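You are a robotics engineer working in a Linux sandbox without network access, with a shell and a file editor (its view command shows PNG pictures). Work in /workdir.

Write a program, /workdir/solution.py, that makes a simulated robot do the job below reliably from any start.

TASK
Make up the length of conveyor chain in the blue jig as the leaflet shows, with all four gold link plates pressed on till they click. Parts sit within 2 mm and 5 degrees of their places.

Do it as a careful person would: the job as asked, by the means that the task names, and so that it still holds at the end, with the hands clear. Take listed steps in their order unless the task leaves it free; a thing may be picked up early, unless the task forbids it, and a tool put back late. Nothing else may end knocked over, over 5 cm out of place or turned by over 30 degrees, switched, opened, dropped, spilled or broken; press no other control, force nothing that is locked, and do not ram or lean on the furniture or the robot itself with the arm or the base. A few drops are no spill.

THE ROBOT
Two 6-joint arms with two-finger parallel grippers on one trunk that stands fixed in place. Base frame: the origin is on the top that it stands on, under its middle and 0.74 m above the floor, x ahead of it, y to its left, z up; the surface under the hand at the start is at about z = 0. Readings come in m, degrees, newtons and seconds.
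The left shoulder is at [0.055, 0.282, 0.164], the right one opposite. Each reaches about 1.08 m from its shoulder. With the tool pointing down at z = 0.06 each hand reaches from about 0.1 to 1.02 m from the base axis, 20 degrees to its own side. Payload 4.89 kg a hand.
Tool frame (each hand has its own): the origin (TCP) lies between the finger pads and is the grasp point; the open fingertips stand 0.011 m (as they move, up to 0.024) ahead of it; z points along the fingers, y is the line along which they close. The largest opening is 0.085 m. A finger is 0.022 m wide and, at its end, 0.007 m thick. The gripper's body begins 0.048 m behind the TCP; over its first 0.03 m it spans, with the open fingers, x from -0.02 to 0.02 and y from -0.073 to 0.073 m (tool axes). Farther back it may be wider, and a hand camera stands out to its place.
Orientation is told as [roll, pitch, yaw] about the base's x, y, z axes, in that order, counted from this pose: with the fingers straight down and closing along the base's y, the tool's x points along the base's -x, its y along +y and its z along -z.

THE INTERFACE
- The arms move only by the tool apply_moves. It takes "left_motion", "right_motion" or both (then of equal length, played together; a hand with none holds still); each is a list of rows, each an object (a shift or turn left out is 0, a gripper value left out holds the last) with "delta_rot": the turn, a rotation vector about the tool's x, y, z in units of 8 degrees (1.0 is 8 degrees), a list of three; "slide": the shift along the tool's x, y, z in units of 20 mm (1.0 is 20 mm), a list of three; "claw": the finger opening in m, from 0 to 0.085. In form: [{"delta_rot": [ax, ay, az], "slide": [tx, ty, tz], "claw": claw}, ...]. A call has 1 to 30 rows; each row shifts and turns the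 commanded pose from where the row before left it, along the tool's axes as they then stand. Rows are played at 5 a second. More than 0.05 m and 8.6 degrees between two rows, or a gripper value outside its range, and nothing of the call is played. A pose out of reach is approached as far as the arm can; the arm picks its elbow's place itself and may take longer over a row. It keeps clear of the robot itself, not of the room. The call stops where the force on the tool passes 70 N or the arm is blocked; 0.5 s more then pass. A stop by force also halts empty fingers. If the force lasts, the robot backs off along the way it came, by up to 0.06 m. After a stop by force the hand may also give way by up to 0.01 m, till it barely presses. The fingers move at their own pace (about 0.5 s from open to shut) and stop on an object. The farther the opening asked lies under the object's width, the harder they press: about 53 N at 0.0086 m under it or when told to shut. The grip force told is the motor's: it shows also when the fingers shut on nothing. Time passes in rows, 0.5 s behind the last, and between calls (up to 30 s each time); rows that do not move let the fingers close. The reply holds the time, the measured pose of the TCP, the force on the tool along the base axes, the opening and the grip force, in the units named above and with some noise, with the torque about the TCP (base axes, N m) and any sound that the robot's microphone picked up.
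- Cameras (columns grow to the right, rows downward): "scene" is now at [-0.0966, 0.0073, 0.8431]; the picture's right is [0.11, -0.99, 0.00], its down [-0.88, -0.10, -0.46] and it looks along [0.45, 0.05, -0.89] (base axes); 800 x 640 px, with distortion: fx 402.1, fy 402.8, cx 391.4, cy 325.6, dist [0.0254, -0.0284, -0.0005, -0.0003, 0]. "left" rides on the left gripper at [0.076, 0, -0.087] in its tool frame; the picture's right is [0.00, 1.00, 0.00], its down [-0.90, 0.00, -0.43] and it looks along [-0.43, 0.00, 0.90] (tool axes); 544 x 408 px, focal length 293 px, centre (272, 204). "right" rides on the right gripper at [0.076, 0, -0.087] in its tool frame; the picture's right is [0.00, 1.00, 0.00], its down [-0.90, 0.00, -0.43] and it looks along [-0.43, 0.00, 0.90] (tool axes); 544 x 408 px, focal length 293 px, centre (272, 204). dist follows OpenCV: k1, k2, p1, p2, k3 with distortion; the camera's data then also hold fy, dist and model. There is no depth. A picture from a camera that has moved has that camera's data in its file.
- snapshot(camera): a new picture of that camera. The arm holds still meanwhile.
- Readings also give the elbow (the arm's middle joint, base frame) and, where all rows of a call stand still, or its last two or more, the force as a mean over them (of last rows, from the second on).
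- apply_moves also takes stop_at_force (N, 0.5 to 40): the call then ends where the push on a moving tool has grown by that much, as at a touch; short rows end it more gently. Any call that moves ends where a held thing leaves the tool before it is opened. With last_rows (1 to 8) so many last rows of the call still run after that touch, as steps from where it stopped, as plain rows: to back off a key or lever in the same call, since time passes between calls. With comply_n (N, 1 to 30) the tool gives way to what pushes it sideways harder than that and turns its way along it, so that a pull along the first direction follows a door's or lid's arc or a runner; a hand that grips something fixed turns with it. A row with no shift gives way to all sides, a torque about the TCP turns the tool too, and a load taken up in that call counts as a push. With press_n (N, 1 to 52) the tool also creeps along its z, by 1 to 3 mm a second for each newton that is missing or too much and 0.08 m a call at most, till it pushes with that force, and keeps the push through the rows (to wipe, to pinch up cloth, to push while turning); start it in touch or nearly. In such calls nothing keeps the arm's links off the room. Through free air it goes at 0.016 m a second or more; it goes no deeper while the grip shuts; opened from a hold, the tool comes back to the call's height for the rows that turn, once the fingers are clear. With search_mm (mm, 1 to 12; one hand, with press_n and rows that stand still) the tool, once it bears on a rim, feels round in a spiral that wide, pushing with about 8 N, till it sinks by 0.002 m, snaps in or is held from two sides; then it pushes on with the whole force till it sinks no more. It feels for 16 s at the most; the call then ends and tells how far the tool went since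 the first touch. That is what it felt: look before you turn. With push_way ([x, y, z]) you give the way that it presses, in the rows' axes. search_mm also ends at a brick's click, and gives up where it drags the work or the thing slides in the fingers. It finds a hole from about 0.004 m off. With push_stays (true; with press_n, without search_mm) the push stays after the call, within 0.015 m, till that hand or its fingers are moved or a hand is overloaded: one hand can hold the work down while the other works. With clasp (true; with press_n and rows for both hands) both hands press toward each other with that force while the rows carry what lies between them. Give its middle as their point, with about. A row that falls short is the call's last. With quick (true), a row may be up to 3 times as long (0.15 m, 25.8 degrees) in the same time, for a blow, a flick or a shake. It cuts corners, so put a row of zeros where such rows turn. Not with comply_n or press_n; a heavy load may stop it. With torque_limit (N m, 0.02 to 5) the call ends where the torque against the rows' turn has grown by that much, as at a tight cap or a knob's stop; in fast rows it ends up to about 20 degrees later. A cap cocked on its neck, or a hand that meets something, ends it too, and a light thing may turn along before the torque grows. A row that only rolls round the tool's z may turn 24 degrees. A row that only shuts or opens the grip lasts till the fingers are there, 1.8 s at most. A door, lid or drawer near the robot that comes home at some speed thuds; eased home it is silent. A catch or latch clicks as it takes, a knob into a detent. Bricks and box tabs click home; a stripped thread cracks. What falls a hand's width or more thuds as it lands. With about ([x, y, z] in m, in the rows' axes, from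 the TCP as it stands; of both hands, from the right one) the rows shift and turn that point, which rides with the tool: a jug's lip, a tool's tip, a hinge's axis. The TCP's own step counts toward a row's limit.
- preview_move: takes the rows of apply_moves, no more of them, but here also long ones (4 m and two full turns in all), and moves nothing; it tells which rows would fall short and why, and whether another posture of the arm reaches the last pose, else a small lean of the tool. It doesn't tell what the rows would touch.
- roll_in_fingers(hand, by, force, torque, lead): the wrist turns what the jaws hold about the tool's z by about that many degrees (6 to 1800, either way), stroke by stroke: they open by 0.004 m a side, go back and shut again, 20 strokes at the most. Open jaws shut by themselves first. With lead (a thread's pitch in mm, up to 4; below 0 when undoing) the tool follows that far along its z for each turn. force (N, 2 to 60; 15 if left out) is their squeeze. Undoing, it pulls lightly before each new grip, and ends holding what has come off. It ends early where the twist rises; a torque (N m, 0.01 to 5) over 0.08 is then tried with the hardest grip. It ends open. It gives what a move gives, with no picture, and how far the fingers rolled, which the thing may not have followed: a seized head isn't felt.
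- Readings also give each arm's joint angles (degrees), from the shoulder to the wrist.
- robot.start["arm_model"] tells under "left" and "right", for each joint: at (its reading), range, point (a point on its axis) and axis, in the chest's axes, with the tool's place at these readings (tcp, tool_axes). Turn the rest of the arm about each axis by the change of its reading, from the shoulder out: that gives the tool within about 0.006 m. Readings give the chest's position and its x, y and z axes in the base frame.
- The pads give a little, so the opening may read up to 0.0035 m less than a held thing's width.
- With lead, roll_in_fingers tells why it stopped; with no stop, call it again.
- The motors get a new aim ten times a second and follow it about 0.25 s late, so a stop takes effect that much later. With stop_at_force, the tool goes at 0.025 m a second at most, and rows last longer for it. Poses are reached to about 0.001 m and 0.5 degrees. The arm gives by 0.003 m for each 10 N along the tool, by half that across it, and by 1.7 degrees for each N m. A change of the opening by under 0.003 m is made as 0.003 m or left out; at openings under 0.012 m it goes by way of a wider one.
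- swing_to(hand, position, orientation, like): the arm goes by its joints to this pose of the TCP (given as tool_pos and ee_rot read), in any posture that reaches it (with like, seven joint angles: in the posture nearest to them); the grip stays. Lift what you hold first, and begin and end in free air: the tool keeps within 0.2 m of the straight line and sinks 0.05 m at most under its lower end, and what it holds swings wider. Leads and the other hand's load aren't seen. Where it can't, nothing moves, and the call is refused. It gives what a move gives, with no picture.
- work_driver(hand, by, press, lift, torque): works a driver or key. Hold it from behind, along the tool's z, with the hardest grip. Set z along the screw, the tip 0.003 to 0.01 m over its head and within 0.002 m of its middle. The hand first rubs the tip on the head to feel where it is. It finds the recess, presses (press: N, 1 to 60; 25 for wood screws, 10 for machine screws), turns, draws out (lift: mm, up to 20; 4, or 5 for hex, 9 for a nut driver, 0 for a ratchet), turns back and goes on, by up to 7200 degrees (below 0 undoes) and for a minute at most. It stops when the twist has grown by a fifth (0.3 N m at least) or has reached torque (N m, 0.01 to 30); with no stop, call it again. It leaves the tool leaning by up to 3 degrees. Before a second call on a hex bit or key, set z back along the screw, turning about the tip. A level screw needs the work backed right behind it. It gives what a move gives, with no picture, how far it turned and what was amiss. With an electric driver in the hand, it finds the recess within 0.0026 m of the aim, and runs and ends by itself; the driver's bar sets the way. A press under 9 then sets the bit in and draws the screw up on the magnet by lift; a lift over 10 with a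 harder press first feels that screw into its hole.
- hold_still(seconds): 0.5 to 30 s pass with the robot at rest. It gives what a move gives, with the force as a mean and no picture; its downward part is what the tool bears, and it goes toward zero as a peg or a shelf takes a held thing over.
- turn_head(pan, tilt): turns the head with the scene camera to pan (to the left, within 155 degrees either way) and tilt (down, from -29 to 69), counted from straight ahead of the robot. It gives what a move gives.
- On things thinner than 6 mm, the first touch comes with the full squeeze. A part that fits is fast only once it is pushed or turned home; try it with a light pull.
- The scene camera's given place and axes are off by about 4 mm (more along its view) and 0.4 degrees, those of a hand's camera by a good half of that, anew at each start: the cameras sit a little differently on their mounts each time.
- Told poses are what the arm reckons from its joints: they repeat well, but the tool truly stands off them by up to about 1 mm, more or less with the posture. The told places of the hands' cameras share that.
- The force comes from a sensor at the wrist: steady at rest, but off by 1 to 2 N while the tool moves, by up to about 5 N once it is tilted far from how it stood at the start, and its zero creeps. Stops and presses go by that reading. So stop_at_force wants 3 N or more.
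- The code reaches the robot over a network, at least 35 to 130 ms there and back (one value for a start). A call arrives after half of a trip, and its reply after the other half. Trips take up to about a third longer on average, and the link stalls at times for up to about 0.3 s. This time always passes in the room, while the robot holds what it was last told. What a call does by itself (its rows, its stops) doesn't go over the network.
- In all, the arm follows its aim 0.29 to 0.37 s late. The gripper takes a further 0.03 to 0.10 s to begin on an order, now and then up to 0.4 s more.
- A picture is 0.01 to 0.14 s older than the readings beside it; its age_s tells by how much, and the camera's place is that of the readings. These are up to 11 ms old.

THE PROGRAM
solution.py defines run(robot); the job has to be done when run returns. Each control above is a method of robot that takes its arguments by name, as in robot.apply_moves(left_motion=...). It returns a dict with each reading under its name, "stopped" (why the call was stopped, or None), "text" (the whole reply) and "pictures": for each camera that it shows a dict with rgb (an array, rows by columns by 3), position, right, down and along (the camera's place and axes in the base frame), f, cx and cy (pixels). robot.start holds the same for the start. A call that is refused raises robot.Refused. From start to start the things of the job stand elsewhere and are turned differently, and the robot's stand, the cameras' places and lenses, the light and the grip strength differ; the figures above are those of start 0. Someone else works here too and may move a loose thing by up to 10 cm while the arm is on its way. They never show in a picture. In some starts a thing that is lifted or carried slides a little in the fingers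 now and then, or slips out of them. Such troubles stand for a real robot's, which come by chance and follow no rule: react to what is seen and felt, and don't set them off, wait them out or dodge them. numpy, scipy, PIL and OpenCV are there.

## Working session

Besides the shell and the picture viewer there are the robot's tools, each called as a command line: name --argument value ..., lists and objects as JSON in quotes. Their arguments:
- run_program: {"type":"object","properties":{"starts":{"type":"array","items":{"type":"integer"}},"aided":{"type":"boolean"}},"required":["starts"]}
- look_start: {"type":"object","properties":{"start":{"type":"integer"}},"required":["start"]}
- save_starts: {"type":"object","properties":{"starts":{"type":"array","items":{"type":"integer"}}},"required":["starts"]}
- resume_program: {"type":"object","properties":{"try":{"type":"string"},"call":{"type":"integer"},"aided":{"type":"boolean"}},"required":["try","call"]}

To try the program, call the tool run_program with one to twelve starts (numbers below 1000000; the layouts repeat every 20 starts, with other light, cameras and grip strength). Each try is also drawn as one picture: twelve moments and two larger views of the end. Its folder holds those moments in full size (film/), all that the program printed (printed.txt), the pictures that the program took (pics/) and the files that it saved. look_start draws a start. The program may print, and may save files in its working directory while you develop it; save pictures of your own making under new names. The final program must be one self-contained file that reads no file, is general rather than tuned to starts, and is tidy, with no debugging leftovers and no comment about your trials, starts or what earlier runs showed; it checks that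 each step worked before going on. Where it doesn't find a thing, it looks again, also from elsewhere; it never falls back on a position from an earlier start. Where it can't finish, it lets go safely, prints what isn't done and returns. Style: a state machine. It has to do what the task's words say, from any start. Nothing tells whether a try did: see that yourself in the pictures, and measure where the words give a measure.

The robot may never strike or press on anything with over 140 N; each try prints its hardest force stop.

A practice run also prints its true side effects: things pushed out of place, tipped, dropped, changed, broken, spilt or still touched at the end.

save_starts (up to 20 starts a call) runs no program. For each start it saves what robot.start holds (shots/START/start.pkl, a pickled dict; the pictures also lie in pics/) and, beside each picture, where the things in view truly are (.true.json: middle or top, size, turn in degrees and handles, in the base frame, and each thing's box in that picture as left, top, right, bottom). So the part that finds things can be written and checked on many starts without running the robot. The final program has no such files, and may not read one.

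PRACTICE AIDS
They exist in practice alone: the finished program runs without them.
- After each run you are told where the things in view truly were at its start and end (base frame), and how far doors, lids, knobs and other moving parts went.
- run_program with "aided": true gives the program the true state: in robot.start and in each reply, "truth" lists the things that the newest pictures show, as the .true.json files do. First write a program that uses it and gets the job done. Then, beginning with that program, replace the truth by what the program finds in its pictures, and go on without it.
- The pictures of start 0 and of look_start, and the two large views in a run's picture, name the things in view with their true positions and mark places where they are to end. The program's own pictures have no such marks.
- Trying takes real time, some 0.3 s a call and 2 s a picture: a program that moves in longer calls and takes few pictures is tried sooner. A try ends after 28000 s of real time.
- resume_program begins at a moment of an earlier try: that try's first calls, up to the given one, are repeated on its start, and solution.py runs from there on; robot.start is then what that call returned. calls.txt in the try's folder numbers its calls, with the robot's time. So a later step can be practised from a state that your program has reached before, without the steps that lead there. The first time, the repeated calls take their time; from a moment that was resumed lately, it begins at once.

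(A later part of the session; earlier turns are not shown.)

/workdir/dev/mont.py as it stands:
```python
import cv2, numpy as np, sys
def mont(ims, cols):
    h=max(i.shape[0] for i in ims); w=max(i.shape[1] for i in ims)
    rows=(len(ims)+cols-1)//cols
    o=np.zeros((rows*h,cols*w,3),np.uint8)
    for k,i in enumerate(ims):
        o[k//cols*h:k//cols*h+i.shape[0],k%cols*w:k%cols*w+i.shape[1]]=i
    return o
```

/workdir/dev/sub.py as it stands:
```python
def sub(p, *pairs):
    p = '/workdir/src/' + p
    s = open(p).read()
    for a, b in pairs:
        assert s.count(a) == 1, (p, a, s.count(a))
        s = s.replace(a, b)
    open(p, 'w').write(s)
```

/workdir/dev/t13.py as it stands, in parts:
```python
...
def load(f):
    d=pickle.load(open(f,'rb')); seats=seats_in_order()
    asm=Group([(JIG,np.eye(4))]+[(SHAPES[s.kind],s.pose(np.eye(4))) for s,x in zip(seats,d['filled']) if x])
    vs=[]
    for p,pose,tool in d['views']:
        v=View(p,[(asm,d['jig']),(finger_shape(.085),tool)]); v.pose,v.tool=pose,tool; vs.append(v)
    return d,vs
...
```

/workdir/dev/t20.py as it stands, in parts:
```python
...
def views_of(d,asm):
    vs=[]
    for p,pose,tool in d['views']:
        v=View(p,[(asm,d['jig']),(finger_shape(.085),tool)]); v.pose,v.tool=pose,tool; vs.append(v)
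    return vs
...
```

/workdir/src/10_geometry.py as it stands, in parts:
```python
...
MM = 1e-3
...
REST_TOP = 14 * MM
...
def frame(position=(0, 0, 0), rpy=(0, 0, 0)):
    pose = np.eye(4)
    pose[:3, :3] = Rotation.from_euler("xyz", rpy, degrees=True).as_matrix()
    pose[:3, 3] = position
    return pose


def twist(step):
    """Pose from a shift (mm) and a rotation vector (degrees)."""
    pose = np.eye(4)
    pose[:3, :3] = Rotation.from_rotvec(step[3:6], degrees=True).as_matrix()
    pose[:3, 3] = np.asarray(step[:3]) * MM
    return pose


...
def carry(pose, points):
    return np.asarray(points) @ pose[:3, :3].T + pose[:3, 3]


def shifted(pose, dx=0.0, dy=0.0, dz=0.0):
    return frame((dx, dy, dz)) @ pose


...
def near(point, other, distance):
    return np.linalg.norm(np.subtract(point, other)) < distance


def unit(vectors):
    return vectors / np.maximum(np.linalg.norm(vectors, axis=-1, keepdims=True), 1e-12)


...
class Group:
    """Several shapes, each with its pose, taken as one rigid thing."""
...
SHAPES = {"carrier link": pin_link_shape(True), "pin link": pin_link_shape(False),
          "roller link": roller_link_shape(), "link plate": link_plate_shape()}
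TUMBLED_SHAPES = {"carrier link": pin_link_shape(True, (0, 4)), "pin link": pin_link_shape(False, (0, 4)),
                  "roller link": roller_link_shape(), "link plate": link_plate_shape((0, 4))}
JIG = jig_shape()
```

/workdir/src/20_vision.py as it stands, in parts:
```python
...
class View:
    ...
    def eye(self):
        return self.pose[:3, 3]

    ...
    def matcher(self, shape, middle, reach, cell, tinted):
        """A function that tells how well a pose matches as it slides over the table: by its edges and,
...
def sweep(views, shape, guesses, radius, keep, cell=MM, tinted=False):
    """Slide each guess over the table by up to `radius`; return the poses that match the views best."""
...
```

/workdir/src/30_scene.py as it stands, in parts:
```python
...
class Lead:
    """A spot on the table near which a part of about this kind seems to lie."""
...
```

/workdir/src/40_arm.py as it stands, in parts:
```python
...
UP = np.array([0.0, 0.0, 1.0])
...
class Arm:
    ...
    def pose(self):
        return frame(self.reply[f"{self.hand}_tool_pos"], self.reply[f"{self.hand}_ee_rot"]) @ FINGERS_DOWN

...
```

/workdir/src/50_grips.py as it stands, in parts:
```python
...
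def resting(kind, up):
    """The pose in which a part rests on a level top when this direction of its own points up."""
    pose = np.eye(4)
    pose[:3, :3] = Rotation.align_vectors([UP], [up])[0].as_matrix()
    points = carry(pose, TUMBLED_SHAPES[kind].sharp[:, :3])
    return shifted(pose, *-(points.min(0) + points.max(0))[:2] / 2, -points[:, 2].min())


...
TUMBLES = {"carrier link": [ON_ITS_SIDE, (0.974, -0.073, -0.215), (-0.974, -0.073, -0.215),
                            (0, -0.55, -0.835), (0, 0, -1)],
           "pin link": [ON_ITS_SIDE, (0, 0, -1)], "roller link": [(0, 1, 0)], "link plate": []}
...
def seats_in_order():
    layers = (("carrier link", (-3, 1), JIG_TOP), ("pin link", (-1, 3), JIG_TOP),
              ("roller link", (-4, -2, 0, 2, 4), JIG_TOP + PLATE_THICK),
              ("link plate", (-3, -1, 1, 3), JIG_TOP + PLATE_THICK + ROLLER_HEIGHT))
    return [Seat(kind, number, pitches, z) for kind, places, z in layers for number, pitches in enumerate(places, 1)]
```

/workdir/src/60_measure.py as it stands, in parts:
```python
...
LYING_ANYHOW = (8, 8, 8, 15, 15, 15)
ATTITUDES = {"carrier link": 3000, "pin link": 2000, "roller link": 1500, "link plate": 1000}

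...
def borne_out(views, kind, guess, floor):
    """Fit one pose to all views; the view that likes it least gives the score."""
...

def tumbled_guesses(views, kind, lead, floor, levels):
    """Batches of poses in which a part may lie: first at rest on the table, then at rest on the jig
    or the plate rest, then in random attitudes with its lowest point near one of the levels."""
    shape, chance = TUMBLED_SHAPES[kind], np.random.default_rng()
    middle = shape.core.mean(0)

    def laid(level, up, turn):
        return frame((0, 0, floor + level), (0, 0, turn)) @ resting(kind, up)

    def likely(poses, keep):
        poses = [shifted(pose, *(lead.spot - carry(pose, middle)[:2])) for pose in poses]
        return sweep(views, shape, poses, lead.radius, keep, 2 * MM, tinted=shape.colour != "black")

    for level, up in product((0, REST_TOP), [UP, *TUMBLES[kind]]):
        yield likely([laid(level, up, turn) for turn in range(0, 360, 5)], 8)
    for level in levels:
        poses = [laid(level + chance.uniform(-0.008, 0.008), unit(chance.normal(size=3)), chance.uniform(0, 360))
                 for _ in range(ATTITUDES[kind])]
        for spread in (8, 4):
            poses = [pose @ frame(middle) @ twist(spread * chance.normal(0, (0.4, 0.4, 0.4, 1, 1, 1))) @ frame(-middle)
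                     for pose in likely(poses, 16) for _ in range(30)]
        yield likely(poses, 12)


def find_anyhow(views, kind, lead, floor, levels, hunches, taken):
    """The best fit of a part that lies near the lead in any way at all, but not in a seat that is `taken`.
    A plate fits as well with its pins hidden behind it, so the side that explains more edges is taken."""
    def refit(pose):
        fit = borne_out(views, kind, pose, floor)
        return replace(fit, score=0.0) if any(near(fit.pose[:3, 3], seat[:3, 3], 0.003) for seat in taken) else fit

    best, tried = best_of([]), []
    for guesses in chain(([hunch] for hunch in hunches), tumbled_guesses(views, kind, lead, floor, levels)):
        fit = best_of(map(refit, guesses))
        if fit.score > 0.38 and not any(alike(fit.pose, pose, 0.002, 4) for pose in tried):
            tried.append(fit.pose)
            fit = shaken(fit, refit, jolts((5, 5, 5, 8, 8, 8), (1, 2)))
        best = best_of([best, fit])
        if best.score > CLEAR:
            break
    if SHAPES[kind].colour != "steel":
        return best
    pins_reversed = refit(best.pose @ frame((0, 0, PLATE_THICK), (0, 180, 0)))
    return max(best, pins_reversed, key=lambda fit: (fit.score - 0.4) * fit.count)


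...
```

```bash
cd /workdir; ps aux --sort=-%cpu | head -5; head -c 600 dev/core.py; ls -la dev/core.py; env | grep -i thread; cat /tmp/bash_jobs.1000/578e0eed080f/cmd 2>/dev/null | tail -5; ls /tmp/bash_jobs.1000/578e0eed080f
```

```text
USER       PID %CPU %MEM    VSZ   RSS TTY      STAT START   TIME COMMAND
root      8611  0.5  0.0      0     0 ?        I    Dec28   1:21 [kdamond.0]
root         1  0.3  0.3  66260 14280 ?        S<Ll Dec28   3:57 /process_api --firecracker-init --addr 0.0.0.0:2024 --max-ws-buffer-size 32768 --block-local-connections --log-vsock-port 5002 --control-vsock-port 5001 --listen-vsock-port 2024 --tcp-readiness-only --auth-required
root     10571  0.0  0.0      0     0 ?        I    01:55   0:00 [kworker/1:2-virtio_vsock]
import glob,pickle,json,sys
sys.path.insert(0,'/workdir/dev')
exec(compile(''.join(open(f).read() for f in sorted(glob.glob('/workdir/src/*.py'))),'core_src','exec'))
from mont import mont
np.set_printoptions(precision=2,suppress=True,linewidth=170)
def pic(path):
    if path.endswith('pkl'): return list(pickle.load(open(path,'rb'))['pictures'].values())[0]
    d=json.load(open(path[:-4]+'.json')); d['rgb']=cv2.imread(path)[...,::-1].copy(); return d
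NOM=np.eye(4); NOM[:3,:3]=np.array([[0,1,0],[-.9027,0,-.4303],[-.4303,0,.9027]]).T; NOM[:3,3]=[.076,0,-.087]
def hview(path,err=np.eye(4),opening-rw-r--r-- 1 agent agent 1500 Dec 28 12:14 dev/core.py
pid
rc
stderr
stdout
waiter
```

```bash
cd /workdir; export OMP_NUM_THREADS=1 OPENBLAS_NUM_THREADS=1; cat dev/t38.py; cat dev/t39.py; python - <<'E'
exec(open('/workdir/dev/t20.py').read().split("if __name__=='__main__':\n  for f in")[0])
old={**pickle.load(open('dev/old0.pkl','rb')),**pickle.load(open('dev/old1.pkl','rb'))}
for c in "039_start7/s077 039_start7/s070 039_start7/s073".split():
    f=f'runs/{c}.pkl'; d=pickle.load(open(f,'rb')); p=old[f][0]
    print(c,p[:3,3]*1000,p[2,:3],d['lead'],d['by'],d['jig'][2,3],carry(p,TUMBLED_SHAPES['roller link'].sharp[:,:3])[:,2].min(), len(d['hunches']))
print(TUMBLES)
E
```

```text
exec(open('/workdir/dev/t20.py').read().split("if __name__=='__main__':\n  for f in")[0])
new={**pickle.load(open('dev/fits0.pkl','rb')),**pickle.load(open('dev/fits1.pkl','rb'))}
ims=[]
for a in sys.argv[1:]:
  for f in [f for f in new if a in f.replace('start','')]:
    pose,score,dist,kind,by=new[f]; d=pickle.load(open(f,'rb')); seats=seats_in_order()
    asm=Group([(JIG,np.eye(4))]+[(SHAPES[s.kind],s.pose(np.eye(4))) for s,x in zip(seats,d['filled']) if x])
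    print(f,score,pose[:3,3],Rotation.from_matrix(pose[:3,:3]).as_euler('xyz',degrees=True))
    ims+=[draw(v,[(shape_of(kind,pose),pose)],2,200) for v in views_of(d,asm)]
cv2.imwrite('dev/a.png',mont(ims,4))
exec(open('/workdir/dev/t20.py').read().split("if __name__=='__main__':\n  for f in")[0])
old={**pickle.load(open('dev/old0.pkl','rb')),**pickle.load(open('dev/old1.pkl','rb'))}
new={**pickle.load(open('dev/fits0.pkl','rb')),**pickle.load(open('dev/fits1.pkl','rb'))}
ims=[]
for a in sys.argv[1:]:
  for f in [f for f in new if a in f.replace('start','')]:
    pose,score,dist,kind,by=new[f]; d=pickle.load(open(f,'rb')); seats=seats_in_order()
    asm=Group([(JIG,np.eye(4))]+[(SHAPES[s.kind],s.pose(np.eye(4))) for s,x in zip(seats,d['filled']) if x])
    for v in views_of(d,asm):
        ims+=[draw(v,[(shape_of(kind,p),p) for p in (pose,old[f][0])],1),(np.dstack([v.colours[SHAPES[kind].colour]*(1-.5*v.screened)]*3)[::-1,::-1]*255).astype(np.uint8)]
cv2.imwrite('dev/a.png',cv2.resize(mont(ims,4),None,fx=.75,fy=.75,interpolation=cv2.INTER_AREA))
039_start7/s077 [446.93 155.02  22.23] [0.51 0.86 0.03] (array([0.38, 0.14]), 0.08) True 0.0005708797779671227 0.001670260516167043 1
039_start7/s070 [445.71 155.06  21.18] [0.51 0.86 0.02] (array([0.44, 0.15]), 0.045) False -0.000377076284878596 0.0006280688138648356 1
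039_start7/s073 [446.05 154.95  21.36] [0.5  0.86 0.02] (array([0.38, 0.14]), 0.08) True -0.000377076284878596 0.0008984659866593248 1
{'carrier link': [(0, 0.977, -0.215), (0.974, -0.073, -0.215), (-0.974, -0.073, -0.215), (0, -0.55, -0.835), (0, 0, -1)], 'pin link': [(0, 0.977, -0.215), (0, 0, -1)], 'roller link': [(0, 1, 0)], 'link plate': []}
```

```bash
cd /workdir; export OMP_NUM_THREADS=1 OPENBLAS_NUM_THREADS=1; cd dev; python - <<'E'
from sub import sub
sub('60_measure.py',
('''    def likely(poses, keep):
        poses = [shifted(pose, *(lead.spot - carry(pose, middle)[:2])) for pose in poses]
        return sweep(views, shape, poses, lead.radius, keep, 2 * MM, tinted=shape.colour != "black")
''','''    def likely(some_views, poses, keep):
        poses = [shifted(pose, *(lead.spot - carry(pose, middle)[:2])) for pose in poses]
        return sweep(some_views, shape, poses, lead.radius, keep, 2 * MM, tinted)
'''),
('''    middle = shape.core.mean(0)
''','''    middle, tinted = shape.core.mean(0), shape.colour != "black"
'''),
('''        return frame((0, 0, floor + level), (0, 0, turn)) @ resting(kind, up)
''','''        return frame((0, 0, floor + max(level, 0)), (0, 0, turn)) @ resting(kind, up)
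'''),
('''yield likely([laid(level, up, turn) for turn in range(0, 360, 5)], 8)
    for level in levels:
''','''yield likely(views, [laid(level, up, turn) for turn in range(0, 360, 5)], 8)
    for level, some_views in product(levels, [views] if tinted else [views, views[:1], views[1:]]):
'''),
('for pose in likely(poses, 16)','for pose in likely(some_views, poses, 16)'),
('yield likely(poses, 12)','yield likely(some_views, poses, 12)'),
)
E
cd ..; F="039_7/s077 039_7/s070 039_7/s073 039_7/s105 039_7/s109 039_7/s121 034_13/s139 034_13/s072 034_13/s060 042_9/s058 036_13/s058 036_13/s054 036_2/s117 039_13/s064"; F=$(echo $F | sed 's/_/_start/g');  (timeout 570 python dev/t37.py 0 $F > dev/o1.txt &  timeout 570 python dev/t37.py 1 $F > dev/o2.txt; wait); cat dev/o1.txt dev/o2.txt
```

```text
042_9/s058 rol 1 0 0.69 139 was 0 0.69 there
039_7/s109 rol 0 2 0.71 59 was 2 0.71 there
039_7/s077 rol 1 20 0.42 126 was 1 0.71 there
039_7/s070 rol 0 1 0.70 44 was 1 0.70 there
036_2/s117 rol 0 0 0.71 64 was 0 0.71 there
036_13/s054 rol 0 1 0.69 61 was 1 0.70 there
039_7/s121 rol 0 1 0.72 8 was 1 0.72 there
039_7/s105 rol 1 2 0.70 109 was 2 0.70 there
039_7/s073 rol 1 78 0.34 123 was 1 0.66 there
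039_13/s064 rol 0 1 0.67 70 was 1 0.68 there
036_13/s058 rol 0 0 0.66 56 was 0 0.67 there
034_13/s139 rol 1 1 0.69 124 was 1 0.69 there
```

```bash
cd /workdir; export OMP_NUM_THREADS=1 OPENBLAS_NUM_THREADS=1; cat > dev/t40.py <<'E'
exec(open('/workdir/dev/t20.py').read().split("if __name__=='__main__':\n  for f in")[0])
old={**pickle.load(open('dev/old0.pkl','rb')),**pickle.load(open('dev/old1.pkl','rb'))}
c=sys.argv[1]
f=f'runs/{c}.pkl'; d=pickle.load(open(f,'rb')); p=old[f][0]; seats=seats_in_order()
asm=Group([(JIG,np.eye(4))]+[(SHAPES[s.kind],s.pose(np.eye(4))) for s,x in zip(seats,d['filled']) if x])
views=views_of(d,asm); kind=d['kind']; lead=Lead(d['lead'][0],kind,0,d['lead'][1]); floor=d['jig'][2,3]
shape=TUMBLED_SHAPES[kind]; middle=shape.core.mean(0); chance=np.random.default_rng(0)
def laid(level, up, turn): return frame((0, 0, floor + max(level, 0)), (0, 0, turn)) @ resting(kind, up)
def likely(vs,poses, keep):
    poses = [shifted(pose, *(lead.spot - carry(pose, middle)[:2])) for pose in poses]
    return sweep(vs, shape, poses, lead.radius, keep, 2 * MM, False)
def rank(ps): return [(i,round(np.linalg.norm(carry(q,middle)-carry(p,middle))*1000),round(borne_out(views,kind,q,floor).score,2)) for i,q in enumerate(ps) if near(carry(q,middle),carry(p,middle),.008)][:6]
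for vs,n in ((views,'both'),(views[:1],'0'),(views[1:],'1')):
    poses=[laid(chance.uniform(-0.008, 0.008), unit(chance.normal(size=3)), chance.uniform(0, 360)) for _ in range(1500)]
    for spread in (8,4,0):
        best=likely(vs,poses,60); print(c,n,spread,rank(best),flush=True)
        poses = [pose @ frame(middle) @ twist(spread * chance.normal(0, (0.4, 0.4, 0.4, 1, 1, 1))) @ frame(-middle) for pose in best[:16] for _ in range(30)]
    print('true',[ round(float(v.matcher(shape,p[:3,3],2,2*MM,False)(p).max()),2) for v in vs],'best',[round(float(v.matcher(shape,best[0][:3,3],2,2*MM,False)(best[0]).max()),2) for v in vs])
E
python dev/t40.py 039_start7/s077 > dev/o1.txt & python dev/t40.py 039_start7/s073 > dev/o2.txt; wait; cat dev/o1.txt dev/o2.txt
```

```text
039_start7/s077 both 8 [(17, 4, 0.71), (51, 7, 0.34), (53, 7, 0.0)]
039_start7/s077 both 4 []
039_start7/s077 both 0 []
true [0.14, 0.24] best [0.15, 0.12]
039_start7/s077 0 8 []
039_start7/s077 0 4 []
039_start7/s077 0 0 []
true [0.14] best [0.15]
039_start7/s077 1 8 [(10, 7, 0.35), (16, 1, 0.71), (17, 5, 0.71), (18, 8, 0.35), (28, 7, 0.35), (40, 7, 0.31)]
039_start7/s077 1 4 [(27, 7, 0.0)]
039_start7/s077 1 0 []
true [0.24] best [0.25]
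039_start7/s073 both 8 [(18, 3, 0.48), (35, 4, 0.32)]
039_start7/s073 both 4 []
039_start7/s073 both 0 []
true [0.18, 0.22] best [0.3, 0.12]
039_start7/s073 0 8 [(57, 2, 0.42)]
039_start7/s073 0 4 []
039_start7/s073 0 0 []
true [0.18] best [0.1]
039_start7/s073 1 8 [(16, 8, 0.25), (23, 7, 0.0), (41, 7, 0.25)]
039_start7/s073 1 4 []
039_start7/s073 1 0 []
true [0.22] best [0.22]
```

```bash
cd /workdir; export OMP_NUM_THREADS=1 OPENBLAS_NUM_THREADS=1; cd dev; python - <<'E'
from sub import sub
import re
s=open('/workdir/src/60_measure.py').read()
a=s.index('def tumbled_guesses'); b=s.index('def find_anyhow')
new='''def tumbled_guesses(views, kind, lead, floor, levels):
    """Batches of poses in which a part may lie: first at rest on the table, then at rest on the jig
    or the plate rest, then in random attitudes with its lowest point near one of the levels."""
    shape, chance = TUMBLED_SHAPES[kind], np.random.default_rng()
    middle = shape.core.mean(0)

    def laid(level, up, turn):
        return frame((0, 0, floor + max(level, 0)), (0, 0, turn)) @ resting(kind, up)

    def varied(pose, spread):
        return pose @ frame(middle) @ twist(spread * chance.normal(0, (0.4, 0.4, 0.4, 1, 1, 1))) @ frame(-middle)

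    def likely(poses, keep):
        poses = [shifted(pose, *(lead.spot - carry(pose, middle)[:2])) for pose in poses]
        return sweep(views, shape, poses, lead.radius, keep, 2 * MM, tinted=shape.colour != "black")

    for level, up in product((0, REST_TOP), [UP, *TUMBLES[kind]]):
        yield likely([laid(level, up, turn) for turn in range(0, 360, 5)], 8)
    for level in levels:
        poses = [laid(level + chance.uniform(-0.008, 0.008), unit(chance.normal(size=3)), chance.uniform(0, 360))
                 for _ in range(ATTITUDES[kind])]
        for keep, spread in ((80, 6), (32, 4), (16, 2)):
            poses = [varied(pose, spread * (copy > 0)) for pose in likely(poses, keep) for copy in range(16)]
        yield likely(poses, 16)


'''
open('/workdir/src/60_measure.py','w').write(s[:a]+new+s[b:])
E
cd ..; F="039_7/s077 039_7/s070 039_7/s073 039_7/s105 039_7/s109 039_7/s121 034_13/s139 034_13/s072 034_13/s060 042_9/s058 036_13/s058 036_13/s054 036_2/s117 039_13/s064"; F=$(echo $F | sed 's/_/_start/g');  (timeout 570 python dev/t37.py 0 $F > dev/o1.txt &  timeout 570 python dev/t37.py 1 $F > dev/o2.txt; wait); cat dev/o1.txt dev/o2.txt
```

```text
042_9/s058 rol 1 0 0.69 78 was 0 0.69 there
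039_7/s109 rol 0 2 0.71 39 was 2 0.71 there
039_7/s077 rol 1 19 0.37 82 was 1 0.71 there
039_7/s070 rol 0 37 0.30 32 was 1 0.70 there
036_2/s117 rol 0 0 0.71 50 was 0 0.71 there
036_13/s054 rol 0 1 0.69 37 was 1 0.70 there
034_13/s072 rol 1 65 0.59 96 was 1 0.69 there
039_7/s121 rol 0 1 0.72 10 was 1 0.72 there
039_7/s105 rol 1 2 0.70 73 was 2 0.70 there
039_7/s073 rol 1 72 0.35 79 was 1 0.66 there
039_13/s064 rol 0 1 0.67 40 was 1 0.68 there
036_13/s058 rol 0 0 0.66 56 was 0 0.67 there
034_13/s139 rol 1 1 0.68 103 was 1 0.69 there
034_13/s060 rol 1 12 0.46 76 was 1 0.60 there
```

```bash
cd /workdir; export OMP_NUM_THREADS=1 OPENBLAS_NUM_THREADS=1; cd dev; python - <<'E'
s=open('/workdir/src/60_measure.py').read()
a=s.index('def tumbled_guesses'); b=s.index('def find_anyhow')
new='''def tumbled_guesses(views, kind, lead, floor, levels):
    """Batches of poses in which a part may lie: first at rest on the table, then at rest on the jig
    or the plate rest, then in any attitude with its lowest point near one of the levels. A black part
    has the rest's colour, so it is tried by its edges alone; the others are closed in on by chance."""
    shape, chance = TUMBLED_SHAPES[kind], np.random.default_rng()
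    middle, tinted = shape.core.mean(0), shape.colour != "black"

    def laid(level, up, turns):
        rest = resting(kind, up)
        return [frame((0, 0, floor + max(level, 0)), (0, 0, turn)) @ rest for turn in turns]

    def varied(pose, spread):
        return pose @ frame(middle) @ twist(spread * chance.normal(0, (0.4, 0.4, 0.4, 1, 1, 1))) @ frame(-middle)

    def likely(poses, keep, some_views=views):
        poses = [shifted(pose, *(lead.spot - carry(pose, middle)[:2])) for pose in poses]
        return sweep(some_views, shape, poses, lead.radius, keep, 2 * MM, tinted)

    for level, up in product((0, REST_TOP), [UP, *TUMBLES[kind]]):
        yield likely(laid(level, up, range(0, 360, 5)), 8)
    for level in levels:
        if tinted:
            poses = [pose for up in unit(chance.normal(size=(ATTITUDES[kind], 3)))
                     for pose in laid(level + chance.uniform(-0.008, 0.008), up, [chance.uniform(0, 360)])]
            for spread in (8, 4):
                poses = [varied(pose, spread) for pose in likely(poses, 16) for _ in range(30)]
            yield likely(poses, 12)
        else:
            poses = [pose for roll, pitch in product((0, 30, 60, 90), (0, -24, 24, -55, 55))
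                     for pose in laid(level, frame(rpy=(roll, pitch, 0))[2, :3], range(0, 360, 12))]
            yield from (likely(poses, 16, some_views) for some_views in (views, views[:1], views[1:]))


'''
s=s[:a]+new+s[b:]
s=s.replace('"roller link": 1500, ','')
open('/workdir/src/60_measure.py','w').write(s)
E
cd ..; F="039_7/s077 039_7/s070 039_7/s073 039_7/s105 039_7/s109 039_7/s121 034_13/s139 034_13/s072 034_13/s060 042_9/s058 036_13/s058 036_13/s054 036_2/s117 039_13/s064"; F=$(echo $F | sed 's/_/_start/g');  (timeout 570 python dev/t37.py 0 $F > dev/o1.txt &  timeout 570 python dev/t37.py 1 $F > dev/o2.txt; wait); cat dev/o1.txt dev/o2.txt
```

```text
042_9/s058 rol 1 0 0.69 48 was 0 0.69 there
039_7/s109 rol 0 2 0.71 28 was 2 0.71 there
039_7/s077 rol 1 1 0.72 50 was 1 0.71 there
039_7/s070 rol 0 1 0.70 22 was 1 0.70 there
036_2/s117 rol 0 0 0.71 34 was 0 0.71 there
036_13/s054 rol 0 1 0.69 19 was 1 0.70 there
034_13/s072 rol 1 1 0.68 65 was 1 0.69 there
039_7/s121 rol 0 1 0.72 10 was 1 0.72 there
039_7/s105 rol 1 2 0.70 57 was 2 0.70 there
039_7/s073 rol 1 1 0.66 44 was 1 0.66 there
039_13/s064 rol 0 1 0.69 48 was 1 0.68 there
036_13/s058 rol 0 0 0.67 32 was 0 0.67 there
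034_13/s139 rol 1 1 0.69 63 was 1 0.69 there
034_13/s060 rol 1 1 0.60 45 was 1 0.60 there
```

```bash
cd /workdir; sed -n 85,110p runs/044_start200/calls.txt | cut -c1-160; cat runs/044_start200/printed.txt; cat dev/dbg.py
```

```text
85 192.0 s apply_moves
86 193.4 s apply_moves
87 195.4 s apply_moves
88 196.9 s apply_moves
89 198.3 s apply_moves
90 200.1 s apply_moves
91 200.4 s preview_move
92 204.0 s apply_moves
93 205.1 s apply_moves
94 206.2 s turn_head
95 206.5 s preview_move
96 213.3 s apply_moves
97 215.1 s apply_moves
98 215.2 s snapshot
99 216.2 s preview_move
100 223.0 s apply_moves
101 225.2 s apply_moves
102 226.4 s apply_moves
103 226.5 s snapshot
104 227.2 s preview_move
105 231.1 s apply_moves
106 231.3 s snapshot
107 262.3 s apply_moves
108 263.4 s turn_head
109 263.8 s preview_move
110 270.6 s apply_moves
carrier link 2: stopped in row 14 (left hand): the held thing left the tool; the commanded pose is now the measured one
carrier link 2: it does not lie where it seemed to
carrier link 2: it does not lie where it seemed to
carrier link 2: it does not lie where it seemed to
carrier link 2: it does not lie where it seemed to
carrier link 2: it does not lie where it seemed to
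carrier link 2: it does not lie where it seemed to
carrier link 2: it does not lie where it seemed to
carrier link 2: it does not lie where it seemed to
carrier link 2: it is no longer where it was
carrier link 2: it does not lie where it seemed to
carrier link 2: it does not lie where it seemed to
carrier link 2: it does not lie where it seemed to
carrier link 2: it does not lie where it seemed to
Not done: carrier link 2, pin link 1, pin link 2, roller link 1, roller link 2, roller link 3, roller link 4, roller link 5, link plate 1, link plate 2, link plate 3, link plate 4


np.set_printoptions(precision=2, suppress=True, linewidth=200)
DBG_N = [0]


def dbg(tag, view, shape, fit, ref=None):
    DBG_N[0] += 1
    print(f"  #{DBG_N[0]} {tag} score {fit.score:.2f} n {fit.count} at", fit.pose[:3, 3] / MM, f"yaw {yaw_of(fit.pose):.1f} tilt {tilt_of(fit.pose):.1f}",
          "" if ref is None else untwist(inverse(ref) @ fit.pose))
    im = view.image[..., ::-1]
    im = cv2.resize(np.clip(im * 130 / np.percentile(im, 70), 0, 255).astype(np.uint8), None, fx=2, fy=2, interpolation=cv2.INTER_CUBIC)
    P, T = view.outline(shape, fit.pose)
    c = view.size / 2
    if len(P):
        px, n, o, s = view.edges_near(fit.pose, P, T, 1.5)
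        c = (px.min(0) + px.max(0)) / 2
        for u, a, b in zip(px, o, s):
            cv2.circle(im, tuple(np.round((u + .5) * 2 - .5).astype(int)), 1, (0, 255, 0) if abs(a) < .75 and b > 1.2 * view.faint else (0, 0, 255), -1)
    if isinstance(shape, Shape) and shape is not JIG and fit.score > 0.5:
        x, y = ((np.clip(c, 100, view.size - 100) - 100) * 2).astype(int)
        im = im[y:y + 400, x:x + 400]
    else:
        im = cv2.resize(im, (533, 400), interpolation=cv2.INTER_AREA)
    im = np.ascontiguousarray(im[::-1, ::-1])
    cv2.putText(im, f"{DBG_N[0]} {tag} {fit.score:.2f}", (5, 18), 0, 0.6, (0, 255, 255), 2)
    cv2.imwrite(f"d{DBG_N[0]:03d}_{tag}.jpg", im)


def dump(job, views, hunches, by_the_jig, fit):
    import pickle
    truth = job.robot.snapshot(camera=job.arm.hand).get("truth") if "truth" in job.robot.start else None
    pickle.dump(dict(views=[(dict(v.picture), v.pose, v.tool) for v in views], jig=job.arm.jig, kind=job.seat.kind, hunches=hunches,
                     filled=[s.filled for s in job.seats], lead=(job.lead.spot, job.lead.radius), by=by_the_jig, truth=truth,
                     fit=(fit.pose, fit.score), let_go=job.let_go_at), open(f"s{DBG_N[0] + 1:03d}.pkl", "wb"))
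    if truth:
        mid = carry(fit.pose, np.mean([f(TUMBLED_SHAPES[job.seat.kind].sharp[:, :3], 0) for f in (np.min, np.max)], 0))
        print("  truth", [(t["centre"], t["yaw"], t["tilt"]) for t in truth if t["name"] == job.seat.kind and near(t["centre"][:2], job.lead.spot, job.lead.radius + .03)], "fit mid", mid / MM)
```

```bash
cd /workdir; grep -n "\.picture\b" src/*.py dev/dbg.py dev/m_*.py | head; cat src/40_arm.py | sed -n 1,247p
```

```text
src/40_arm.py:74:        view.picture = picture  # DBG
dev/dbg.py:33:    pickle.dump(dict(views=[(dict(v.picture), v.pose, v.tool) for v in views], jig=job.arm.jig, kind=job.seat.kind, hunches=hunches,

# ---------------------------------------------------------------------------------- arms

UPPER_ARM, FOREARM, WRIST, HAND, WRIST_OFFSET = 0.425, 0.392, 0.1, 0.242, 0.134
NEAREST_REACH = 0.255
ROLL_LIMIT = 170.0
AMPLE = 0.03
SHOULDER_BEADS = 23
AIM_STEP = np.array([1, 1, 1, 0.5, 0.5, 0.5])
UP = np.array([0.0, 0.0, 1.0])


def beads(a, b, radius, count):
    """A rod as a row of spheres (x, y, z, radius)."""
    return np.linspace((*a, radius), (*b, radius), count)


def gap_between(spheres, others):
    apart = np.linalg.norm(spheres[:, None, :3] - others[None, :, :3], axis=2)
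    return (apart - spheres[:, None, 3] - others[None, :, 3]).min()


MAST = np.vstack([beads((0, 0, 0.01), (0, 0, 0.03), 0.053, 2), beads((0, 0, 0.1), (-0.18, 0, 0.7), 0.022, 24),
                  [(0, 0, 0.06, 0.042)], beads((-0.12, -0.013, 0.1), (0.06, -0.013, 0.1), 0.014, 13),
                  beads((-0.12, 0.013, 0.1), (0.06, 0.013, 0.1), 0.014, 13)])
FINGERS = np.vstack([beads((0, -0.025, -0.02), (0, 0.025, -0.02), 0.018, 3),
                     beads((0, -0.018, 0.01), (0, 0.018, 0.01), 0.014, 3)])
GRIPPER = np.vstack([beads((0, 0, -0.245), (0, 0, -0.16), 0.043, 4), beads((0, 0, -0.14), (0, 0, -0.085), 0.039, 3),
                     beads((0, -0.05, -0.06), (0, 0.05, -0.06), 0.022, 7), [(-0.04, 0, -0.1, 0.02)],
                     beads((0.08, 0, -0.097), (0.05, 0, -0.11), 0.02, 2), FINGERS])


class Setback(Exception):
    """A step did not go as planned; the text says how."""


class Arm:
    """One arm: its kinematics with the elbow up, and the moves and pictures of its hand."""

    def __init__(self, robot, hand):
        self.robot, self.hand = robot, hand
        self.inward = -1 if hand == "left" else 1
        self.shoulder = np.add(robot.start["chest position"], robot.start["arm_model"][hand]["point"][0])
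        self.reply = robot.start
        self.aim = self.pose
        self.mount = inverse(self.pose) @ View(robot.start["pictures"][hand]).pose
        self.jig = None
        self.pan = None
        self.clicked = False

    # readings

    @property
    def pose(self):
        return frame(self.reply[f"{self.hand}_tool_pos"], self.reply[f"{self.hand}_ee_rot"]) @ FINGERS_DOWN

    @property
    def opening(self):
        return self.reply[f"{self.hand}_grip_width"]

    @property
    def squeeze(self):
        return self.reply[f"{self.hand}_gripper_force"]

    @property
    def force(self):
        return np.array(self.reply[f"{self.hand}_force"])

    def look(self, screens=()):
        """A picture from the hand's camera, placed by the tool's pose so that both share one error."""
        picture = self.robot.snapshot(camera=self.hand)["pictures"][self.hand]
        view = View(picture, [*screens, (finger_shape(self.opening), self.pose)])
        view.tool, view.pose = self.pose, self.pose @ self.mount
        view.picture = picture  # DBG
        return view

    # kinematics

    def heading(self, point):
        """The direction in which the arm points while its wrist is over this point."""
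        dx, dy = point[:2] - self.shoulder[:2]
        offset = np.arcsin(min(1.0, WRIST_OFFSET / np.hypot(dx, dy)))
        return self.inward * ((np.degrees(self.inward * np.arctan2(dy, dx) - offset) + 200) % 360 - 200)

    def roll(self, pose):
        """The last joint's angle, signed so that it grows as the tool's yaw falls."""
        heading = np.radians(self.heading(carry(pose, (0, 0, -HAND))))
        level = unit(np.cross(pose[:3, 2], (-np.sin(heading), np.cos(heading), 0)))
        return np.degrees(np.arctan2(level @ pose[:3, 1], -level @ pose[:3, 0]))

    def body(self, pose, check=True):
        """The whole arm as spheres, the gripper's last, or None where the pose is out of reach."""
        wrist = carry(pose, (0, 0, -HAND))
        heading = np.radians(self.heading(wrist))
        ahead = np.array([np.cos(heading), np.sin(heading), 0])
        left = np.cross(UP, ahead)
        inner = self.inward * left
        knuckle = wrist - WRIST * unit(np.cross(pose[:3, 2], left))
        out, rise = (knuckle - self.shoulder) @ ahead, knuckle[2] - self.shoulder[2]
        span = np.hypot(out, rise)
        cramped = near(wrist[:2], self.shoulder[:2], NEAREST_REACH)
        if check and (cramped or not 0.125 < span < UPPER_ARM + FOREARM - 0.006):
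            return None
        bend = (UPPER_ARM ** 2 + span ** 2 - FOREARM ** 2) / (2 * UPPER_ARM * span)
        lift = np.arctan2(rise, out) + np.arccos(min(bend, 1.0))
        elbow = self.shoulder + UPPER_ARM * (np.cos(lift) * ahead + np.sin(lift) * UP)
        forearm_end = knuckle - 0.127 * inner
        return np.vstack([
            [(*self.shoulder[:2], 0.0, 0.095), (*self.shoulder[:2], 0.04, 0.088)],
            beads(self.shoulder - 0.1 * UP, self.shoulder + 0.02 * UP, 0.063, 4),
            beads(self.shoulder, self.shoulder + 0.155 * inner, 0.063, 5),
            beads(self.shoulder + 0.138 * inner, elbow + 0.138 * inner, 0.054, 12),
            beads(elbow + 0.155 * inner, elbow, 0.063, 5), beads(elbow, forearm_end, 0.045, 12),
            beads(forearm_end - 0.015 * inner, knuckle, 0.045, 5),
            beads(knuckle - 0.15 * (wrist - knuckle), wrist, 0.045, 4),
            np.c_[carry(pose, GRIPPER[:, :3]), GRIPPER[:, 3]]])

    def lowest(self, pose):
        """How low the arm comes at this pose, not counting its shoulder."""
        body = self.body(pose, check=False)[SHOULDER_BEADS:]
        return (body[:, 2] - body[:, 3]).min()

    def polar(self, pose):
        """A pose as the wrist's heading and distance, the tool's height, last joint angle and lean."""
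        spot = carry(pose, (0, 0, -HAND))
        lean = Rotation.align_vectors([pose[:3, 2]], [-UP])[0]
        yaw = yaw_of(lean.as_matrix().T @ (pose @ FINGERS_DOWN)[:3, :3])
        heading = self.heading(spot)
        wrist_roll = self.roll(pose)
        roll = wrist_roll + (heading - yaw - wrist_roll + 180) % 360 - 180
        out = np.sqrt(max(np.sum((spot - self.shoulder)[:2] ** 2) - WRIST_OFFSET ** 2, 0))
        return np.r_[heading, out, pose[2, 3], roll, lean.as_rotvec(degrees=True)]

    def from_polar(self, heading, out, z, roll, *lean):
        spot = carry(frame((*self.shoulder[:2], 0), (0, 0, heading)), (out, self.inward * WRIST_OFFSET, 0))
        return at_height(frame(spot) @ twist([0, 0, 0, *lean]) @ tool_pose((0, 0, -HAND), heading - roll), z)

    def parked(self, pan):
        """A resting pose with the arm swung outward by `pan` degrees."""
        return self.from_polar(-self.inward * pan, 0.45, 0.33, 0, 0, 0, 0)

    def course(self, start, goal, corners):
        """Poses, one row apart, on arcs about the shoulder through the corners (heading, distance,
        height); the last joint and the lean change evenly on the way."""
        first, last = self.polar(start), self.polar(goal)
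        corners = np.array([first[:3], *corners, last[:3]])
        legs = np.diff(corners, axis=0)
        legs[:, 0] = np.radians(legs[:, 0]) * (np.maximum(corners[1:, 1], corners[:-1, 1]) + 0.03)
        run = np.r_[0, np.cumsum(np.linalg.norm(legs, axis=1) + 1e-9)]
        turn = abs(last[3] - first[3] - last[0] + first[0]) + 1.3 * np.linalg.norm(last[4:] - first[4:])
        count = int(max(run[-1] / 0.042, turn / 7.5)) + 1
        return [self.from_polar(*(np.interp(share * run[-1], run, axis) for axis in corners.T),
                                *(first + share * (last - first))[3:])
                for share in np.arange(1, count) / count] + [goal]

    # moves

    def play(self, rows, **options):
        self.reply = self.robot.apply_moves(**{f"{self.hand}_motion": rows}, **options)
        self.clicked |= bool(re.search(r"heard: .*(snap|click)", self.reply["text"]))
        if self.reply["stopped"]:
            self.aim = self.pose
        if "heard" in self.reply["text"] or self.reply["stopped"] and "as was asked" not in self.reply["stopped"]:  # DBG
            print("  !", self.reply["time"], re.findall(r"heard: (.*)", self.reply["text"]), (self.reply["stopped"] or "")[:150], self.pose[:3, 3] / MM, self.opening)  # DBG
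        return self.reply["stopped"]

    def rows_to(self, goal, pace):
        """Rows for a straight move from the aim to the goal, which becomes the new aim."""
        step = untwist(inverse(self.aim) @ goal)
        count = int(max(np.linalg.norm(step[:3]) * MM / pace, np.linalg.norm(step[3:]) / 8.3)) + 1
        self.aim = goal
        return [{"slide": (twist(step * -i / count)[:3, :3] @ step[:3] / count / 20).tolist(),
                 "delta_rot": (step[3:] / count / 8).tolist()} for i in range(count)]

    def move(self, *goals, pace=0.048, claw=None, settle=1, **options):
        """Move straight from goal to goal. Returns why the move was stopped, or None."""
        aim = self.aim
        rows = [row for goal in goals for row in self.rows_to(goal, pace)] + [{} for _ in range(settle)]
        if claw is not None:
            rows[0]["claw"] = float(claw)
        try:
            for first in range(0, len(rows), 30):
                if self.play(rows[first:first + 30], **options):
                    return self.reply["stopped"]
        except self.robot.Refused as refusal:
            self.aim = self.pose if first else aim
            raise Setback(str(refusal)) from None
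        return None

    def go(self, *goals, within=0.003, **options):
        """A move through free air, which has to arrive."""
        stopped = self.move(*goals, **options)
        for _ in range(3):
            miss = untwist(inverse(self.pose) @ goals[-1])
            distance, angle = np.linalg.norm(miss[:3]) * MM, np.linalg.norm(miss[3:])
            if not stopped and distance < within and angle < 1:
                return
            self.aim = self.pose
            if stopped or distance > 0.025:
                break
            stopped = self.move(goals[-1])
        raise Setback(stopped or f"the {self.hand} arm fell short")

    def lower(self, goal, heights, pace=0.005, touch=5, way=UP):
        """Feel down to each of the heights over the goal in turn; returns whether it met something.
        The motors aim in steps of 1 mm and half a degree, so errors are taken out in such steps."""
        for height in heights:
            if self.move(shifted(goal, *height * way), pace=pace, stop_at_force=touch):
                if "left the tool" in self.reply["stopped"]:
                    raise Setback("it slipped out of the fingers")
                return True
            if "out of reach" in self.reply["text"]:
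                self.aim = self.pose
                raise Setback(f"the {self.hand} arm cannot get down there")
            here = frame(self.aim[:3, 3])
            error = untwist(inverse(here) @ self.pose @ inverse(self.aim) @ here) / AIM_STEP
            self.aim = here @ twist(np.trunc(error + 0.38 * np.sign(error)) * AIM_STEP) @ inverse(here) @ self.aim
        return False

    def sink(self, z, touch):
        """Feel straight down to the height z. Each touch makes the aim take up what the tool has
        given sideways, so that the next push follows the lead of a chamfer."""
        for _ in range(6):
            before = self.pose[2, 3]
            self.lower(at_height(self.aim, z), [0], pace=0.002, touch=touch)
            if self.pose[2, 3] < z + 0.003 or before - self.pose[2, 3] < 0.0007:
                break

    def search(self):
        """Feel round for the way in, straight down."""
        self.play([{}, {}], press_n=8, search_mm=2.5, push_way=(-self.pose[2, :3]).tolist())
        self.aim = self.pose

    def drag(self, shift):
        """Slide by this shift while pressing down lightly, and give way to whatever is hit."""
        rows = [{}, {}] + self.rows_to(shifted(self.aim, *shift), 0.003)
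        self.play(rows, press_n=8, comply_n=15, push_way=(-self.pose[2, :3]).tolist())
        self.aim = self.pose

    def can_follow(self, poses):
        """Ask the robot whether the hand can pass through these poses."""
        steps = [untwist(inverse(a) @ b) for a, b in zip([self.aim, *poses], poses)]
        rows = [{"slide": (step[:3] / 20).tolist(), "delta_rot": (step[3:] / 8).tolist()} for step in steps]
        return "fall short" not in self.robot.preview_move(**{f"{self.hand}_motion": rows})["text"]

    def grip(self, opening):
        self.play([{"claw": float(opening)}, {}])
```

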